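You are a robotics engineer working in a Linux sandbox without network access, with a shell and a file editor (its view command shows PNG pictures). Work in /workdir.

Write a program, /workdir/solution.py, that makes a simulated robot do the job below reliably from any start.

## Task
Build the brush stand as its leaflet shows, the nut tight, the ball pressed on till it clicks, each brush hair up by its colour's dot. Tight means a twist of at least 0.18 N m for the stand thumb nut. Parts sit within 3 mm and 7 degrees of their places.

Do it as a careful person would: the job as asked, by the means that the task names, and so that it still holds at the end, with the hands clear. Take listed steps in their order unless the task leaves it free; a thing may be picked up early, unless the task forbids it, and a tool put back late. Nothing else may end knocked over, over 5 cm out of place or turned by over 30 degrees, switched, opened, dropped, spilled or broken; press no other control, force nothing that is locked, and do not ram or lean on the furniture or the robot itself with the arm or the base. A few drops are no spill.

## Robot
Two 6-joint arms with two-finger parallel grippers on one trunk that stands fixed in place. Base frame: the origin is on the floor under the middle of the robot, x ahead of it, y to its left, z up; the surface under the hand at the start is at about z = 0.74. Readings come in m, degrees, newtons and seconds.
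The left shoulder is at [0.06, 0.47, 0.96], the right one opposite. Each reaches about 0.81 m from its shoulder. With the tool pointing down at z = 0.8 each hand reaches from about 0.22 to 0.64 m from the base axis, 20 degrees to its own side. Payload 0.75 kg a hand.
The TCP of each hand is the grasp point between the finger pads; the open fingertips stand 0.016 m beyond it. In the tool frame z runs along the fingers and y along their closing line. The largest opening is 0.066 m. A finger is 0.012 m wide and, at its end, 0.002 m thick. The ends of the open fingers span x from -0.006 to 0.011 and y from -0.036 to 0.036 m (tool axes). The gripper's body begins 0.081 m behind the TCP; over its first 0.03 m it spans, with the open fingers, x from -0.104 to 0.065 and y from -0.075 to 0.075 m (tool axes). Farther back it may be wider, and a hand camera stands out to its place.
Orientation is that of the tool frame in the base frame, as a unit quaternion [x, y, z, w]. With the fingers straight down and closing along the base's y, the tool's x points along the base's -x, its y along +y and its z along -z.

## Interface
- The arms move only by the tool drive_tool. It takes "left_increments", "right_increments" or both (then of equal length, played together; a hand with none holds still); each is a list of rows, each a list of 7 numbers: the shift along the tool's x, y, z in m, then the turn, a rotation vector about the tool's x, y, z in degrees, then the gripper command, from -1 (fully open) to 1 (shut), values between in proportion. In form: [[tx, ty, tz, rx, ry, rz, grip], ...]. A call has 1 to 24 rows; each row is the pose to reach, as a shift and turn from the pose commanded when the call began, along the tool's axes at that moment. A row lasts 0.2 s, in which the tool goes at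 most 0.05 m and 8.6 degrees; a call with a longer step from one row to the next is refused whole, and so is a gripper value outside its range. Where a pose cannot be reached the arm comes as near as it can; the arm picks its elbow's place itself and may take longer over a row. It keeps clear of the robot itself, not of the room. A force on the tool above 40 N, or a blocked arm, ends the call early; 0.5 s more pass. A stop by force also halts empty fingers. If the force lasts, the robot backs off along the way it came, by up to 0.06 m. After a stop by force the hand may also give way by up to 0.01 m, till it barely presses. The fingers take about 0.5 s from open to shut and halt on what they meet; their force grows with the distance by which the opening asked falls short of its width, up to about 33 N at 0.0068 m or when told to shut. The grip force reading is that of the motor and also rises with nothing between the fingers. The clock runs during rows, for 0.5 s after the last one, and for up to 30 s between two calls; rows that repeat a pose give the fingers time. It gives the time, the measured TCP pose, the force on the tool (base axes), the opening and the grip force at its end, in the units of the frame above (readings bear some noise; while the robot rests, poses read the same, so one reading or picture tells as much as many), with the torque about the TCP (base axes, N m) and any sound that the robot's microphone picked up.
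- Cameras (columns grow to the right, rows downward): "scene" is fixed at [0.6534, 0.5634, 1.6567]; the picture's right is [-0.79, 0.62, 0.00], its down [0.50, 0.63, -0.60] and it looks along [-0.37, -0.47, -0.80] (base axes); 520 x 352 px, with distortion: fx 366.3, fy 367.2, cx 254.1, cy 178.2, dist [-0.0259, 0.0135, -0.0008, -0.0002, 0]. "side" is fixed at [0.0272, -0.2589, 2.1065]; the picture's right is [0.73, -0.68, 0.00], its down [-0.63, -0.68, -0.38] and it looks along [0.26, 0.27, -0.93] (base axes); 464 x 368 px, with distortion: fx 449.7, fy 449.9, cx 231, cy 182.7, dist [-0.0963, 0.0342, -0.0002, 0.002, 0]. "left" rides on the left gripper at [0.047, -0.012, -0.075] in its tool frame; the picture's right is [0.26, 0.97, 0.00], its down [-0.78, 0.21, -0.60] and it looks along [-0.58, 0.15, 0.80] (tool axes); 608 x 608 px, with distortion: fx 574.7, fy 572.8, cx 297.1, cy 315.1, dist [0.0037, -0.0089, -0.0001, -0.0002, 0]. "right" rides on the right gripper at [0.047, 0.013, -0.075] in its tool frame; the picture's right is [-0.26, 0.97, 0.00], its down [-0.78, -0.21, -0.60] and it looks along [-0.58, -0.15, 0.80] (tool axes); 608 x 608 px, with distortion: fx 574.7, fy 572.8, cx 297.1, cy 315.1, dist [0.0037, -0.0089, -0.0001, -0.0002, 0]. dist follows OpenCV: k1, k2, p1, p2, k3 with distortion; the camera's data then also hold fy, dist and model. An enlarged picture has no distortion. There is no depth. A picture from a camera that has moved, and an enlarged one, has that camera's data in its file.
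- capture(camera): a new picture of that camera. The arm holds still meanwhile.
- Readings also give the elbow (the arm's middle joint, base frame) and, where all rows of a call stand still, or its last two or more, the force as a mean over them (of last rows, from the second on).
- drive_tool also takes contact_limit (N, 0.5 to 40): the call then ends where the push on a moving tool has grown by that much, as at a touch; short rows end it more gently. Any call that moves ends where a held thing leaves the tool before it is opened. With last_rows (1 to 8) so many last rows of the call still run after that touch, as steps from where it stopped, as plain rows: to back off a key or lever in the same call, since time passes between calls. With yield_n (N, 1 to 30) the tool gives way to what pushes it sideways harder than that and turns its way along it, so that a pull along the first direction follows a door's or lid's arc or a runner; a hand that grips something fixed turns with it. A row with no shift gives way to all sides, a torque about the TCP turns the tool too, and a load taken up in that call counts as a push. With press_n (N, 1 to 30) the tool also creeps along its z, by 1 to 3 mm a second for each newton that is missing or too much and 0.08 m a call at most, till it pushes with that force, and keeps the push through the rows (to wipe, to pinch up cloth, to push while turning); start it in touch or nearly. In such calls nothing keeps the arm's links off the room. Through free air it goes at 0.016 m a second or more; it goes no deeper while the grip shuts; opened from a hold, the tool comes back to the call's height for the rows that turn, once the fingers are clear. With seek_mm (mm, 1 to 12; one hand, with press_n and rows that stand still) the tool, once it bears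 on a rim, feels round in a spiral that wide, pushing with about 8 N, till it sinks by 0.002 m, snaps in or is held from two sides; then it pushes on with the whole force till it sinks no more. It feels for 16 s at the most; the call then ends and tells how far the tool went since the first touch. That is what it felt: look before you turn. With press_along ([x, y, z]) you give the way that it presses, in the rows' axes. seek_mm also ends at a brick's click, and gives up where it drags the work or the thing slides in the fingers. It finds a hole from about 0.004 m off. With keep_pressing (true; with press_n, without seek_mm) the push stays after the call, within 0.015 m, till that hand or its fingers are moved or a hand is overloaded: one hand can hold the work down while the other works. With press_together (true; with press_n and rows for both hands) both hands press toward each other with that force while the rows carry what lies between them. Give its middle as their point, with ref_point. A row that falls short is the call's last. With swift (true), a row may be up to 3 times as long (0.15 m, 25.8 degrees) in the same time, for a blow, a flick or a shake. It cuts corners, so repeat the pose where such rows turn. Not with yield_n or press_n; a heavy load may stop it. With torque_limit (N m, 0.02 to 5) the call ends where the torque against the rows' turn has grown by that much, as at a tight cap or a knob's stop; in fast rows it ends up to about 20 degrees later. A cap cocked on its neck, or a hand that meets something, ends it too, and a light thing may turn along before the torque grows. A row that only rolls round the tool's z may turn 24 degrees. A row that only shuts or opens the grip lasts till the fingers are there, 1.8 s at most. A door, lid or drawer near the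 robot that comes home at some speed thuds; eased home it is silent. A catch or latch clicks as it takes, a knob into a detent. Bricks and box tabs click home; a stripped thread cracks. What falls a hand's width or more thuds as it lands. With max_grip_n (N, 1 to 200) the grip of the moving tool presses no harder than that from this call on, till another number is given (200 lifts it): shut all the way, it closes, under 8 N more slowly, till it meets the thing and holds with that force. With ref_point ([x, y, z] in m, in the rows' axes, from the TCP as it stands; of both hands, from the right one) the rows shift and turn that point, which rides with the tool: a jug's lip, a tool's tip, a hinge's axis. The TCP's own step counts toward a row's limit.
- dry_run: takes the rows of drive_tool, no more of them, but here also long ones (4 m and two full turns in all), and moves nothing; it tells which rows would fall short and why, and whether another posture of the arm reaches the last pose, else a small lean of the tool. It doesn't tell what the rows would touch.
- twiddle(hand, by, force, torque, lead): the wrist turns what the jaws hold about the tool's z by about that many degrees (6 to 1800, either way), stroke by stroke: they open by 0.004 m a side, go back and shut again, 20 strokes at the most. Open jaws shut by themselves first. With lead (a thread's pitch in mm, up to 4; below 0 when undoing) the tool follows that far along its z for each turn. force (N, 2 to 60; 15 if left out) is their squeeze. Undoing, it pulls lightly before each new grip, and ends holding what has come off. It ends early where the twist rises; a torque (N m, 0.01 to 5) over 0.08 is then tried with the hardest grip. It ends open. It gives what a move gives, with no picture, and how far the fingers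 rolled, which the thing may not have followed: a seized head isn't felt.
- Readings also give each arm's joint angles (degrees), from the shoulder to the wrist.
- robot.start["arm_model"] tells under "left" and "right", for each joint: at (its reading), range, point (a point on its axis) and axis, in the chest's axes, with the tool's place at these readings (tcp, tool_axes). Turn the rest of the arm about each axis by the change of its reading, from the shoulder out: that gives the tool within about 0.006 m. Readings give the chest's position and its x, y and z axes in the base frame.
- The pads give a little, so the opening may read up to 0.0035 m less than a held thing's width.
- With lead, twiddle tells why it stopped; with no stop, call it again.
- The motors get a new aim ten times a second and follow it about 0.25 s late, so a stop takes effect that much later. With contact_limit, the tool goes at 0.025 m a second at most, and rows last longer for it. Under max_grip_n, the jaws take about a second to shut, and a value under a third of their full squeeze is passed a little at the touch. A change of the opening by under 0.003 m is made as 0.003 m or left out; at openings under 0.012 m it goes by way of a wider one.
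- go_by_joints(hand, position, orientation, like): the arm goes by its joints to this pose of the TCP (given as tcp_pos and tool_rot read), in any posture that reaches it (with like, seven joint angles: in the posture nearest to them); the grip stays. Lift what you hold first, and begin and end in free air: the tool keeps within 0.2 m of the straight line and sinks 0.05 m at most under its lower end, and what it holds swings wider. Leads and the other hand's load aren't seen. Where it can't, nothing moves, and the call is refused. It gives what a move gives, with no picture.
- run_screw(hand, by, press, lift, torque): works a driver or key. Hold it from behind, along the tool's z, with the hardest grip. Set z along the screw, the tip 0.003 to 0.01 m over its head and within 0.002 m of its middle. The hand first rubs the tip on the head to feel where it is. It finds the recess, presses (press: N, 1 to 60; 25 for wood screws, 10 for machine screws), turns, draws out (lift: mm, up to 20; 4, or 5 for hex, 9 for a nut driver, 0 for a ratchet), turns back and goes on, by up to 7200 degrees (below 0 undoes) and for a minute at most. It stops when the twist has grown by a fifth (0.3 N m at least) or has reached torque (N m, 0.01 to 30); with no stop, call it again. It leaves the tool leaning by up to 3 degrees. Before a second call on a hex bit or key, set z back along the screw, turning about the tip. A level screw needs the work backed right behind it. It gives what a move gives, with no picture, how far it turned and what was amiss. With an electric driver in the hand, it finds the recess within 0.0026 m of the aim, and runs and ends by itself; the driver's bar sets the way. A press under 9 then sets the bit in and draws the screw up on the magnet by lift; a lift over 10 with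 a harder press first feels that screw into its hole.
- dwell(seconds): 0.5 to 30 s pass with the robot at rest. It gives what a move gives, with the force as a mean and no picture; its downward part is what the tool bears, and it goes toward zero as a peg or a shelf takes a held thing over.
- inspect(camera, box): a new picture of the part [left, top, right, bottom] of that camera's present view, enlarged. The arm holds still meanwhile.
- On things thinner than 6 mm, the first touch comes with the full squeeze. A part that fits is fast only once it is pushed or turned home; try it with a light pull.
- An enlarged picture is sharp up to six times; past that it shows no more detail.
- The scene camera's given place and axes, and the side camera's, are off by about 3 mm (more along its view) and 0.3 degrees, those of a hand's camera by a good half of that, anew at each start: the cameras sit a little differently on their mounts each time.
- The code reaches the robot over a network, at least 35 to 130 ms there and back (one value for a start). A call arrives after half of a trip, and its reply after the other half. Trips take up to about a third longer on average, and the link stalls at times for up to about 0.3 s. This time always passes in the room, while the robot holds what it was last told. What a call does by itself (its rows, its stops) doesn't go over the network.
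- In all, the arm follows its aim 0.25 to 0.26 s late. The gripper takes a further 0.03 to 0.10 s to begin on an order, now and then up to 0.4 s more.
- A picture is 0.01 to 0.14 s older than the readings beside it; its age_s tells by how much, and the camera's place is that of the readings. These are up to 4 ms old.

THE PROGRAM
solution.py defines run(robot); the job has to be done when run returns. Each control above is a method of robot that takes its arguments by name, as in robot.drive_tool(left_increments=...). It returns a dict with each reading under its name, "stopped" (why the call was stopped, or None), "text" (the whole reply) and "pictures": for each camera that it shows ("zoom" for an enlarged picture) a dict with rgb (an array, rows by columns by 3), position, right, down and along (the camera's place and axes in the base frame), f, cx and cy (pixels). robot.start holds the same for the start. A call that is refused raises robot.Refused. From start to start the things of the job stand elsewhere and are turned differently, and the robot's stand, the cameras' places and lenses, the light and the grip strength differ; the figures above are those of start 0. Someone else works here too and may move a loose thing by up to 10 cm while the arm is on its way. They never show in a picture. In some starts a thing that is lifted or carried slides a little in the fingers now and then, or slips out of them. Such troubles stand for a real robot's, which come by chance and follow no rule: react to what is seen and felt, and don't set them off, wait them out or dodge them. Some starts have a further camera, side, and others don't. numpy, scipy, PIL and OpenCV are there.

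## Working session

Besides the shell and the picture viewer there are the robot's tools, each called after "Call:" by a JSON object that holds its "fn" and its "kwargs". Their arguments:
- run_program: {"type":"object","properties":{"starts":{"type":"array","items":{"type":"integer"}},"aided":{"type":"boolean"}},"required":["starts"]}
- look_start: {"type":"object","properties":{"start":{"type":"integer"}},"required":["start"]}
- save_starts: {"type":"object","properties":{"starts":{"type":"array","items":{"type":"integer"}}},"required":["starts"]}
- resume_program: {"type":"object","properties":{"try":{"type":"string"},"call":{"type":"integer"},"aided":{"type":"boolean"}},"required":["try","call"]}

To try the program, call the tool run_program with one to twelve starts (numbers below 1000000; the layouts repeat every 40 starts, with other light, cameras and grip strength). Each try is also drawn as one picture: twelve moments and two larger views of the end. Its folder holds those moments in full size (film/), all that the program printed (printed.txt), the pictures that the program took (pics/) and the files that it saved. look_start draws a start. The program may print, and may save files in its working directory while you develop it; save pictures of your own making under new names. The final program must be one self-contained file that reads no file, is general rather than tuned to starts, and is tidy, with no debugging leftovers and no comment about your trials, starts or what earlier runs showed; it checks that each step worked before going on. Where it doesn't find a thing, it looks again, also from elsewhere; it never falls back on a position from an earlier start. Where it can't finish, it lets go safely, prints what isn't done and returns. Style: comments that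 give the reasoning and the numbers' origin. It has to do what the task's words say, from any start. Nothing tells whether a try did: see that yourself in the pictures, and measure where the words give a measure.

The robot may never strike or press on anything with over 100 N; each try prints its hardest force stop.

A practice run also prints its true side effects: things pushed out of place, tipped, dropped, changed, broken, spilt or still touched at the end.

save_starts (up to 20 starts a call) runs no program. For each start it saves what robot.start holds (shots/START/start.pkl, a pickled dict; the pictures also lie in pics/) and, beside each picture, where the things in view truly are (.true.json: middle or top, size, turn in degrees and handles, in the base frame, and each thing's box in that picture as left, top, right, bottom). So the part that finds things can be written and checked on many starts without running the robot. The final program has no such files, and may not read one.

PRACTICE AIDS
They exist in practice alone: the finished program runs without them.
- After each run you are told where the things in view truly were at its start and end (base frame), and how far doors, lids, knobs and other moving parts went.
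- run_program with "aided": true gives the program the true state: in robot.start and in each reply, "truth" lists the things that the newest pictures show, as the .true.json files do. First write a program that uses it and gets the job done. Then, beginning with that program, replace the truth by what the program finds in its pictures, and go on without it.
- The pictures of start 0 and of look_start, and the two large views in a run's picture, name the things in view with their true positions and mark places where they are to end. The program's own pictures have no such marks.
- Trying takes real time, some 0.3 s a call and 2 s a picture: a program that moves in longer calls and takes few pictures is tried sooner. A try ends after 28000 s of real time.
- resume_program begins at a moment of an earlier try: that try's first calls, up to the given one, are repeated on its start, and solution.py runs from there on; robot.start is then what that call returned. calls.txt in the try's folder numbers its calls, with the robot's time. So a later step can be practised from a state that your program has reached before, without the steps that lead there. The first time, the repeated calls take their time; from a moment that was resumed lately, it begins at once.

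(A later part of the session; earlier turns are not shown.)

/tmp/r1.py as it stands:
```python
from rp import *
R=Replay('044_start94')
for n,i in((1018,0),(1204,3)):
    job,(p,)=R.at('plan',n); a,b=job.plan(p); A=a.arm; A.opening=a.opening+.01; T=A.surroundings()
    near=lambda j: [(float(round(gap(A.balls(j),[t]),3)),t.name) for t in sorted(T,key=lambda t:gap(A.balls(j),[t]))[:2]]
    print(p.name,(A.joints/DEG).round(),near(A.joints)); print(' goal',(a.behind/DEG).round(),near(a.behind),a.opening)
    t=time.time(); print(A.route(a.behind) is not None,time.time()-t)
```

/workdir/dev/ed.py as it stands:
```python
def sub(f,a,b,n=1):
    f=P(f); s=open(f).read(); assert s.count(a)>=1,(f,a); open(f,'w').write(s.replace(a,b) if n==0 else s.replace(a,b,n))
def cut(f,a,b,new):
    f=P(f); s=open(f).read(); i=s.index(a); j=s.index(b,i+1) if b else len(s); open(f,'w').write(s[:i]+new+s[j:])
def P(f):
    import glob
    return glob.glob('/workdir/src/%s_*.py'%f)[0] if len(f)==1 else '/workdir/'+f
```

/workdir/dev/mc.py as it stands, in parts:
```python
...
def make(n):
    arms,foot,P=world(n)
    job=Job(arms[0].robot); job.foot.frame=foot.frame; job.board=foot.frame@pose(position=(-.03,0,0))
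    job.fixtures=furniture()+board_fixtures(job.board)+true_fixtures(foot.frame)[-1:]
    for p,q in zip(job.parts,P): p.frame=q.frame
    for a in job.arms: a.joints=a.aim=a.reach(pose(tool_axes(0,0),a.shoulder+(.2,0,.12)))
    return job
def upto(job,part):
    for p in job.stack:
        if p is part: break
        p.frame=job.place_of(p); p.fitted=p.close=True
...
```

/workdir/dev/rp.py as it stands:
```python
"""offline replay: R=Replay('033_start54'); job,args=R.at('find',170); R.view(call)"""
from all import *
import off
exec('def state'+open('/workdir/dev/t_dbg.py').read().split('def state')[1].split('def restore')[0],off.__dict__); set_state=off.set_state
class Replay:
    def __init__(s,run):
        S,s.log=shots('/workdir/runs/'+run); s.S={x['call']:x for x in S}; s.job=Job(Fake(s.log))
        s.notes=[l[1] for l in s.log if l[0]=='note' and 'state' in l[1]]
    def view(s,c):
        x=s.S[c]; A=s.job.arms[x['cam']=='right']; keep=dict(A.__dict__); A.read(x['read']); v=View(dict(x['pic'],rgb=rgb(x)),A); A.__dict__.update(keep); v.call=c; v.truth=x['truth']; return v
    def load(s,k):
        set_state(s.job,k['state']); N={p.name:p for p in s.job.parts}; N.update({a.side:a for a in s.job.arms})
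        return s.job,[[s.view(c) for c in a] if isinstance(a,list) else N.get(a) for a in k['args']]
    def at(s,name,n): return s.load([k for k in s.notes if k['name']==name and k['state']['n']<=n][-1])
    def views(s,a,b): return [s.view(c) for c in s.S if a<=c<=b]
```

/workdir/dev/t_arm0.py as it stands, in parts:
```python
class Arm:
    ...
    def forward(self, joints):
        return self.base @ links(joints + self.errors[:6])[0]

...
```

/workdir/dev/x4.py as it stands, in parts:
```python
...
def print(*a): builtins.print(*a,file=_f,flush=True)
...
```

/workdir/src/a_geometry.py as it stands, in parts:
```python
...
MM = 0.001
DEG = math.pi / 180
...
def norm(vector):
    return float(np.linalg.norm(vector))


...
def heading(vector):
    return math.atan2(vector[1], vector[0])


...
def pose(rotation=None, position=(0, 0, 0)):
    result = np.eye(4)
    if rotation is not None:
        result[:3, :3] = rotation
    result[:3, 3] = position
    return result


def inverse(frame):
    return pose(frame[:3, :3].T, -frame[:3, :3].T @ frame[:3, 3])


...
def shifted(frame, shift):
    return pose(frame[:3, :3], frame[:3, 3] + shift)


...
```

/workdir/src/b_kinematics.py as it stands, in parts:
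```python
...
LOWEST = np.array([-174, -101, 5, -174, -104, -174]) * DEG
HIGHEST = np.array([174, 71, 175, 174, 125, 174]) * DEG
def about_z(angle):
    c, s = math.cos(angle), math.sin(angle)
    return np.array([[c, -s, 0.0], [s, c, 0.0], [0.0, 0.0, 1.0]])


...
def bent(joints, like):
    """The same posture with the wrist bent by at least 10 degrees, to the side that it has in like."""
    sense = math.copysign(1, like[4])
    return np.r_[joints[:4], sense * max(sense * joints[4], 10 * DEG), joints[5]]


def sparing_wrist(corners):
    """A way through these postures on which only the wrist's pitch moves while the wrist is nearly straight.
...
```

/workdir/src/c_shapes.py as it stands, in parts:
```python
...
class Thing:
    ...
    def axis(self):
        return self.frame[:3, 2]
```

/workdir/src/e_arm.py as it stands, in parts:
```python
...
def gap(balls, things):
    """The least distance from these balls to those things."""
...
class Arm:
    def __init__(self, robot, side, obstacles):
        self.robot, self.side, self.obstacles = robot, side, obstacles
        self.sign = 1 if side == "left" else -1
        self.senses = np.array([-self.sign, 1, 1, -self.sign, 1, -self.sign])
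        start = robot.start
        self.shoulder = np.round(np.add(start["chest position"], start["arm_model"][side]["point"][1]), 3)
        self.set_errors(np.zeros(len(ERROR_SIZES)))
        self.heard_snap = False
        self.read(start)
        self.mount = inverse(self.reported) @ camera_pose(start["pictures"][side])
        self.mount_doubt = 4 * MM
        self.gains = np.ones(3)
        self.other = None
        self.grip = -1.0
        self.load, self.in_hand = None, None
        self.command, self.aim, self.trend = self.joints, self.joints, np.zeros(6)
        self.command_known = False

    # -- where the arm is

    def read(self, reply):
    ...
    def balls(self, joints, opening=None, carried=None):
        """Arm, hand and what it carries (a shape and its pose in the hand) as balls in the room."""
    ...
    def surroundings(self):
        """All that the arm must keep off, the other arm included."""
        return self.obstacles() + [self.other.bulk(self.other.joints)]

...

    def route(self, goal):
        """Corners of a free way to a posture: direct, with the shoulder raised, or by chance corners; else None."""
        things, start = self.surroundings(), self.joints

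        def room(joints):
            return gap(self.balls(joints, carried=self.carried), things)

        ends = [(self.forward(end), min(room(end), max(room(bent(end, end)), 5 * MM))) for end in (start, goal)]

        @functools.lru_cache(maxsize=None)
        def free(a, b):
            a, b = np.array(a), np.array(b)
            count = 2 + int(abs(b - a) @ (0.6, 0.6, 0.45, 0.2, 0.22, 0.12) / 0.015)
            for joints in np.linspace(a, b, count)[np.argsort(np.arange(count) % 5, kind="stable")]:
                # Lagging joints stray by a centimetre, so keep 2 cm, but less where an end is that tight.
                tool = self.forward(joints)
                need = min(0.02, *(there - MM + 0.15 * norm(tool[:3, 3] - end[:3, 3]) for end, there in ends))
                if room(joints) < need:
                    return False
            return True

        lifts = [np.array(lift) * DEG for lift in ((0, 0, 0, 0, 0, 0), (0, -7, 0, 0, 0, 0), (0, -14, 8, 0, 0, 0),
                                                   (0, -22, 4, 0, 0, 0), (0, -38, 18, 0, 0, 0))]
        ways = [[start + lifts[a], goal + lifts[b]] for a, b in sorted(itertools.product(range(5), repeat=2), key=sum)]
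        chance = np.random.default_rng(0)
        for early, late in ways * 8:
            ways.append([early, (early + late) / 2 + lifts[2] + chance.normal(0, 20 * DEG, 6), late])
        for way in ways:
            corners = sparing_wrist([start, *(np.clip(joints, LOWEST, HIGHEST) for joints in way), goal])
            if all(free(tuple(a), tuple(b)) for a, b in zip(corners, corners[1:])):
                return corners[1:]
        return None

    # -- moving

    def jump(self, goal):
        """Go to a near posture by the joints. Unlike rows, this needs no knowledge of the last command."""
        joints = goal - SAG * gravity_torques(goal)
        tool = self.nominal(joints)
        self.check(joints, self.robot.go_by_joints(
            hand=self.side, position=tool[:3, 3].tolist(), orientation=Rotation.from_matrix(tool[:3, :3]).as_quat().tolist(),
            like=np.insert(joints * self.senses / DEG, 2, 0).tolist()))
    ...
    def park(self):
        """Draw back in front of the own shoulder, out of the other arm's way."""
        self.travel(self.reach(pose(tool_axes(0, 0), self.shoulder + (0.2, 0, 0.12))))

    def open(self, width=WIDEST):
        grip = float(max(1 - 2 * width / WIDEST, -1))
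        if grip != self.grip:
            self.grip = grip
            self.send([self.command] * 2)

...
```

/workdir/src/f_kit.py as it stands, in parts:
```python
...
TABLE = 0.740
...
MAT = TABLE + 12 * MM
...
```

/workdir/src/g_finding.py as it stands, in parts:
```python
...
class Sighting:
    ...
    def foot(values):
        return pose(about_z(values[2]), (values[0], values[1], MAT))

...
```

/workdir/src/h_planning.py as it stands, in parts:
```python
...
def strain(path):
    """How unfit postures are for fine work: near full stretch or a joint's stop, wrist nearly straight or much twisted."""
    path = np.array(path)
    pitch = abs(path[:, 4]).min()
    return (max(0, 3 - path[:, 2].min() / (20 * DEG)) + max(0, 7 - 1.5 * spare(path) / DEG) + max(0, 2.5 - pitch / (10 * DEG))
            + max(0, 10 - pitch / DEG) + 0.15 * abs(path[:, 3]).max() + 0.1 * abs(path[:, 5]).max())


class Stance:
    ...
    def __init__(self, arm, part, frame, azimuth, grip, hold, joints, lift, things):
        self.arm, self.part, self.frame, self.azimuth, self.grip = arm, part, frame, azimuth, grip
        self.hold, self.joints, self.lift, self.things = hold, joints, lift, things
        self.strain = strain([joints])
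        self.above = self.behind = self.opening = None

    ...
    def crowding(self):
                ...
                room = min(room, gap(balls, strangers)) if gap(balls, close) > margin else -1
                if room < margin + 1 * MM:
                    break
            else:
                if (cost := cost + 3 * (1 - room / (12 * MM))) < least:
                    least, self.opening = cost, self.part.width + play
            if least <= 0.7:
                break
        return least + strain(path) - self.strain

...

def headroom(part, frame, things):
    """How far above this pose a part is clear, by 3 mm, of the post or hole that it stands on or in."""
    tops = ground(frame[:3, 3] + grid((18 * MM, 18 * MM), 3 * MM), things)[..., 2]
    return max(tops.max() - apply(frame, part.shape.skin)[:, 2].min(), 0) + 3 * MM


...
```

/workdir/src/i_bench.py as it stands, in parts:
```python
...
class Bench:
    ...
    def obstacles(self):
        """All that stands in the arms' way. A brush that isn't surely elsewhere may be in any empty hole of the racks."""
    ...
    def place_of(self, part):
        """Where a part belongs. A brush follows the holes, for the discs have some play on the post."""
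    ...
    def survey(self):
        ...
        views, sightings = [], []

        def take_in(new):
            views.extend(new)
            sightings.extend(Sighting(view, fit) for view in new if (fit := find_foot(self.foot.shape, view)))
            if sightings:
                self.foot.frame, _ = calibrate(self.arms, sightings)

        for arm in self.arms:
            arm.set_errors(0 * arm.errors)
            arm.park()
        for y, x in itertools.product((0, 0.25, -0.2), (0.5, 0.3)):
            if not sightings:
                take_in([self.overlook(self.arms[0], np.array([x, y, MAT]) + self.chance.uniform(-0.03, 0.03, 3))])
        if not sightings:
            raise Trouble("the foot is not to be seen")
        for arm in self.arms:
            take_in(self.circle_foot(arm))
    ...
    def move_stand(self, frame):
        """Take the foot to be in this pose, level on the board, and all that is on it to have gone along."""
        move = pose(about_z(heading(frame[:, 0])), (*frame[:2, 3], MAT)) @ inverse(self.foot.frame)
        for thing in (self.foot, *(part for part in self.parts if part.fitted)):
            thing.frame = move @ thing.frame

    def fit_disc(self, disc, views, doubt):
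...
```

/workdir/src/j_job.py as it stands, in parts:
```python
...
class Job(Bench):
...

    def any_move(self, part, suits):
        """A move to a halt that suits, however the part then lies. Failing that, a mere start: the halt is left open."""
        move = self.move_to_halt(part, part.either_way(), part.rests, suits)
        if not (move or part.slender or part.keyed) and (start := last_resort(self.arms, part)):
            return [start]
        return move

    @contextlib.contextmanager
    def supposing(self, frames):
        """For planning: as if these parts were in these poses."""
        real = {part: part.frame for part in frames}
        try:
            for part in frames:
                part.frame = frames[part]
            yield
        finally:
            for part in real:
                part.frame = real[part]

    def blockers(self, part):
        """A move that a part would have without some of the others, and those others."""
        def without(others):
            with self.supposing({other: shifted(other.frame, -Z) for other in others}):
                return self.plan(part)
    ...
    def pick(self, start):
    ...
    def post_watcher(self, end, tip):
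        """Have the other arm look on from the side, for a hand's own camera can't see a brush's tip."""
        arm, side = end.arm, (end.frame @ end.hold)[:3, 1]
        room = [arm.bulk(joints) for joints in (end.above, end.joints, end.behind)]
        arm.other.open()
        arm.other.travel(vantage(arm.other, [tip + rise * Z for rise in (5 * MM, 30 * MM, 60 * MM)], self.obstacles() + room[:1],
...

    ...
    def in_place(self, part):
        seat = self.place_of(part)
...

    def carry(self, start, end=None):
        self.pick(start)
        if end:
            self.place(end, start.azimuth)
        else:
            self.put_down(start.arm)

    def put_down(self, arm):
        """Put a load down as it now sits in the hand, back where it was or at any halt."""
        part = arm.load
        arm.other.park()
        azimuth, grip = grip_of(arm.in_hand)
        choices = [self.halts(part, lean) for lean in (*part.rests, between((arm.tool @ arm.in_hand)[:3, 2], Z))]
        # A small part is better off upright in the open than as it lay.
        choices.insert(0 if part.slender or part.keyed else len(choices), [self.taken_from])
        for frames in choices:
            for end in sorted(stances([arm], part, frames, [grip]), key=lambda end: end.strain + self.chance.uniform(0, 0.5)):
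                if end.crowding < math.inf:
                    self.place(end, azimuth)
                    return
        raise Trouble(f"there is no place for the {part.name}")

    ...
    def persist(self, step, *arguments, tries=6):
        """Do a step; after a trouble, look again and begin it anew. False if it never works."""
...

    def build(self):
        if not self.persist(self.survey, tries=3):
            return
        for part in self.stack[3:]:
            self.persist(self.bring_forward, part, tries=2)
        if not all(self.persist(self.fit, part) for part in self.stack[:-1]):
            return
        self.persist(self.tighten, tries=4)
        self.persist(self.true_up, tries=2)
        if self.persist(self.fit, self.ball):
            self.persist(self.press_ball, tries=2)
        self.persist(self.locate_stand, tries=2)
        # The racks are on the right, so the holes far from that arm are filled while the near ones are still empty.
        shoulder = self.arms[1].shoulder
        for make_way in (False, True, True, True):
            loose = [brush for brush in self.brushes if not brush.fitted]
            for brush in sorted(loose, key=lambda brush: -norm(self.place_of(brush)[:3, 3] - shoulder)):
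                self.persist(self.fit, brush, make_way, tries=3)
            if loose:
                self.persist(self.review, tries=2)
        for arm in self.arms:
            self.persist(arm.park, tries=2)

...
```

View /tmp/m3.png

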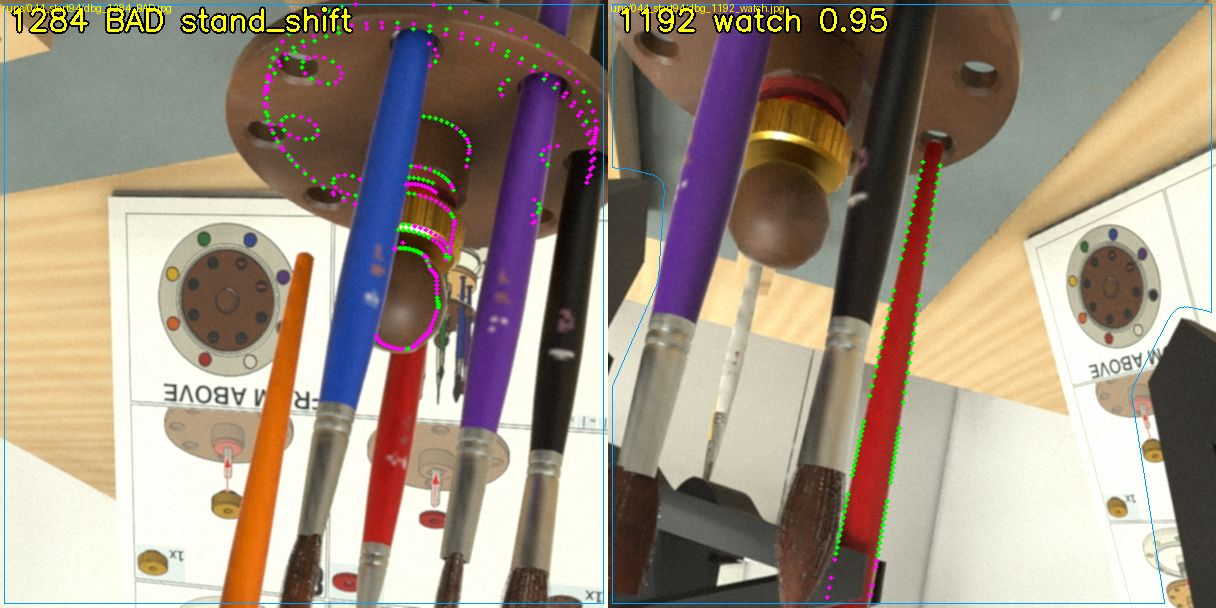

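```bash
cd /workdir && cat > /tmp/e10.py <<'E'
from ed import *
sub('i','''        move = pose(about_z(heading(frame[:, 0])), (*frame[:2, 3], MAT)) @ inverse(self.foot.frame)
        for thing in (self.foot, *(part for part in self.parts if part.fitted)):
            thing.frame = move @ thing.frame
''','''        back, self.foot.frame = inverse(self.foot.frame), pose(about_z(heading(frame[:, 0])), (*frame[:2, 3], MAT))
        for part in self.parts:
            if part.fitted:
                part.frame = self.foot.frame @ back @ part.frame
''')
cut('e','    def route(self, goal):','    # -- moving','''    def route(self, goal):
        """Corners of a free way to a posture; None if none is found.

        The direct way is tried first, then ways with the shoulder raised. Failing
        these, two trees of chance steps grow from the ends into open air till they meet.
        """
        def room(joints):
            return gap(self.balls(joints, carried=self.carried), things)

        @functools.lru_cache(maxsize=None)
        def clear(a, b):
            a, b = np.array(a), np.array(b)
            count = 2 + int(abs(b - a) @ (0.6, 0.6, 0.45, 0.2, 0.22, 0.12) / 0.015)
            for joints in np.linspace(a, b, count)[np.argsort(np.arange(count) % 5, kind="stable")]:
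                # Lagging joints stray by a centimetre, so keep 2 cm, but less where an end is that tight.
                place = self.forward(joints)[:3, 3]
                if room(joints) < min(0.02, *(there - MM + 0.15 * norm(place - end) for end, there in ends)):
                    return False
            return True

        def free(*corners):
            return all(clear(tuple(a), tuple(b)) for a, b in itertools.pairwise(sparing_wrist(corners)))

        def branch(tree):
            return max(tree, key=lambda node: node[0] + chance.normal(0, 0.01))[1]

        things, start, chance = self.surroundings(), self.joints, np.random.default_rng(0)
        ends = [(self.forward(end)[:3, 3], min(room(end), max(room(bent(end, end)), 5 * MM))) for end in (start, goal)]
        lifts = np.pad([(0, 0), (-7, 0), (-14, 8), (-22, 4), (-38, 18)], ((0, 0), (1, 3))) * DEG
        for a, b in sorted(itertools.product(range(5), repeat=2), key=sum):
            if free(*(way := [start, *np.clip([start + lifts[a], goal + lifts[b]], LOWEST, HIGHEST), goal])):
                return sparing_wrist(way)[1:]
        trees = [(0, [start])], [(0, [goal])]
        for _, tree in itertools.product(range(500), trees):
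            path = branch(tree)
            step = chance.uniform(0.1, 1) * chance.normal(lifts[1], np.array([12, 10, 15, 25, 20, 30]) * DEG)
            if free(path[-1], joints := np.clip(path[-1] + step, LOWEST, HIGHEST)):
                tree.append((min(room(joints), 0.04) + 0.1 * min(self.forward(joints)[2, 3] - TABLE, 0.35), path + [joints]))
                early, late = (branch(side) for side in trees)
                if free(early[-1], late[-1]):
                    rest, way = early + late[::-1], [start]
                    while len(rest) > 1:
                        rest = next(rest[k:] for k in range(len(rest) - 1, 0, -1) if k == 1 or free(rest[0], rest[k]))
                        way.append(rest[0])
                    return sparing_wrist(way)[1:]
        return None

''')
sub('e','''        self.command_known = False

    # -- where''','''        self.command_known = False
        self.unlucky = []

    # -- where''')
sub('h','''        self.strain = strain([joints])
''','''        # What has gone wrong once is better tried in another way.
        self.strain = strain([joints]) + 2 * sum(abs(joints - other).max() < 12 * DEG for other in arm.unlucky)
''')
sub('h',"return least + strain(path) - self.strain","return least + strain(path) - strain(path[:1])")
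cut('j','    def carry(self','    def put_down','''    def carry(self, start, end=None):
        with wary_of(start):
            self.pick(start)
        if end:
            with wary_of(end):
                self.place(end, start.azimuth)
        else:
            self.put_down(start.arm)

''')
sub('j','''key=lambda end: end.strain + self.chance.uniform(0, 0.5)):
                if end.crowding < math.inf:
                    self.place(end, azimuth)
''','''key=lambda end: end.strain):
                if end.crowding < math.inf:
                    with wary_of(end):
                        self.place(end, azimuth)
''')
sub('h','def headroom','''@contextlib.contextmanager
def wary_of(stance):
    """The stance counts as unlucky unless what is done with it comes to its end."""
    stance.arm.unlucky.append(stance.joints)
    yield
    stance.arm.unlucky.pop()


def headroom''')
E
./py /tmp/e10.py; ./py /tmp/r1.py | grep -v '^ goal'; cat > dev/mc3.py <<'E'
"""the brush phase, with routes, without a robot"""
from mc import *
def go(arm,j,log,what):
    t=time.time(); r=arm.route(j); dt=time.time()-t
    if r is None: log.append('NOROUTE:'+what)
    elif dt>4: log.append('slow%.0f:%s'%(dt,what))
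    arm.joints=arm.aim=j
for n in eval(sys.argv[1]):
    job=make(n); upto(job,None); log=[]; t0=time.time()
    for a in job.arms: a.travel=lambda j,a=a:go(a,j,log,'travel'); a.open=lambda *x,a=a:setattr(a,'opening',x[0] if x else .066)
    def carry(a,b):
        A,p=a.arm,a.part; A.other.park(); A.open(a.opening+.01); go(A,a.behind,log,'in'); A.open(.009); A.joints=a.above; A.load,A.in_hand=p,inverse(a.hold)
        go(A,b.above,log,'carry'); goal=b.frame
        try: job.post_watcher(b,goal[:3,3]+headroom(p,goal,job.obstacles())*Z)
        except Trouble: log.append('NOWATCH')
        A.load=None; A.open(b.opening); A.joints=b.behind; p.frame=shifted(b.frame,-p.drop*Z*(b.frame[2,2]>.9))
        log.append('%s:%s%d%s%s'%(p.name[:3],A.side[0],a.grip.slant,'s'*a.grip.shallow,'' if job.in_place(p) else 'H' if p.axis[2]>.9 else 'LIE')+'!%.0f'%max(a.strain,b.strain)*bool(max(a.strain,b.strain)>4))
    job.carry=carry; job.locate=lambda p:0; job.recover=job.take_stock=job.review=lambda:0
    job.fit_brushes()
    print(n,'%.0fs'%(time.time()-t0),*log,*['LEFT '+b.name for b in job.brushes if not b.fitted],flush=True)
E
./py - <<'E'
from ed import *
cut('j','''        # The racks are on the right''','''        for arm in self.arms:
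            self.persist(arm.park''','''        self.fit_brushes()
''')
sub('j','''    def build(self):''','''    def fit_brushes(self):
        # The racks are on the right, so the holes far from that arm are filled while the near ones are still empty.
        shoulder = self.arms[1].shoulder
        for make_way in (False, True, True, True):
            loose = [brush for brush in self.brushes if not brush.fitted]
            for brush in sorted(loose, key=lambda brush: -norm(self.place_of(brush)[:3, 3] - shoulder)):
                self.persist(self.fit, brush, make_way, tries=3)
            if loose:
                self.persist(self.review, tries=2)

    def build(self):''')
E
(./py dev/mc3.py 'range(0,40,4)' > /tmp/a.txt 2>&1 & ./py dev/mc3.py 'range(2,40,4)' > /tmp/b.txt 2>&1; wait); cat /tmp/a.txt /tmp/b.txt
```

```text
white brush [ 54.  48.  60. -69.  23.  80.] [(0.013, 'ball'), (0.027, 'foot')]
False 16.84082531929016
blue brush [ 45.  48.  83.   7. -39.  -3.] [(0.012, 'green brush'), (0.014, 'ball')]
True 0.6694388389587402
0 21s bla:r55 whi:r45 pur:l65 red:r35 blu:r45 ora:r45 gre:r45 yel:r45
4 19s bla:r45 whi:r35 pur:r45 red:r35 blu:r45 ora:r45 gre:r45 yel:r45
8 43s bla:l45 NOROUTE:in whi:r65s pur:l35 red:l35 blu:l65 ora:l45 gre:l45 yel:r88
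12 89s bla:r55 NOROUTE:in NOROUTE:carry whi:r78 pur:l45 red:r35 blu:r45 ora:r45 gre:r45 yel:r45
16 21s bla:l55 whi:r65 pur:l45 red:l55 blu:r55 ora:r45 gre:r45 yel:r45
20 49s bla:l65 NOROUTE:in whi:r65 pur:l55 red:r30H red:r65 blu:r45 ora:r45 gre:r45 yel:r45
24 87s bla:r55 NOROUTE:in NOROUTE:carry whi:r78 pur:l45 red:r35 blu:r45 ora:r45 gre:r45 yel:r45
28 90s bla:l45 NOROUTE:in whi:r70sH whi:l65 pur:l45 red:l55 blu:r88 ora:l55 gre:l45 yel:r88
32 44s bla:l55 NOROUTE:in whi:r65 pur:l55 red:l65s blu:r88 ora:r65 gre:r55 yel:r55
36 23s bla:r55 whi:r45 pur:l78 red:r35 blu:r45 ora:r45 gre:r45 yel:r45
2 45s bla:l55 NOROUTE:in slow7:carry whi:r65 pur:l45 red:l55 blu:r55 ora:r55 gre:r45 yel:r45
6 43s bla:l55 NOROUTE:in whi:r65s pur:l55 red:l78s blu:r88 ora:r65 gre:r55 yel:r55
10 42s bla:r55 NOROUTE:in whi:r65 pur:r78 red:r35 blu:r45 ora:r45 gre:r45 yel:r45
14 44s bla:r65 NOROUTE:in whi:r65s pur:l65 red:r40H red:r65 blu:r65 ora:r65 gre:r55 yel:r55
18 47s bla:l45 NOROUTE:in slow7:carry whi:r65 pur:l45 red:l55 blu:r55 ora:r55 gre:r45 yel:r45
22 21s bla:r45 whi:r45 pur:r45 red:r35 blu:r45 ora:r45 gre:r45 yel:r45
26 18s bla:r45 whi:r45 pur:r45 red:r35 blu:r45 ora:r45 gre:r45 yel:r45
30 21s bla:l55 whi:r65 pur:l45 red:l55 blu:r55 ora:r45 gre:r45 yel:r45
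34 86s bla:l45 NOROUTE:in whi:r70sH whi:l65 pur:l45 red:l55 blu:l78 ora:l55 gre:l45 yel:r88
38 55s bla:l55 NOROUTE:in slow16:carry whi:r65 pur:l45 red:l55 blu:r55 ora:r55 gre:r45 yel:r45
```

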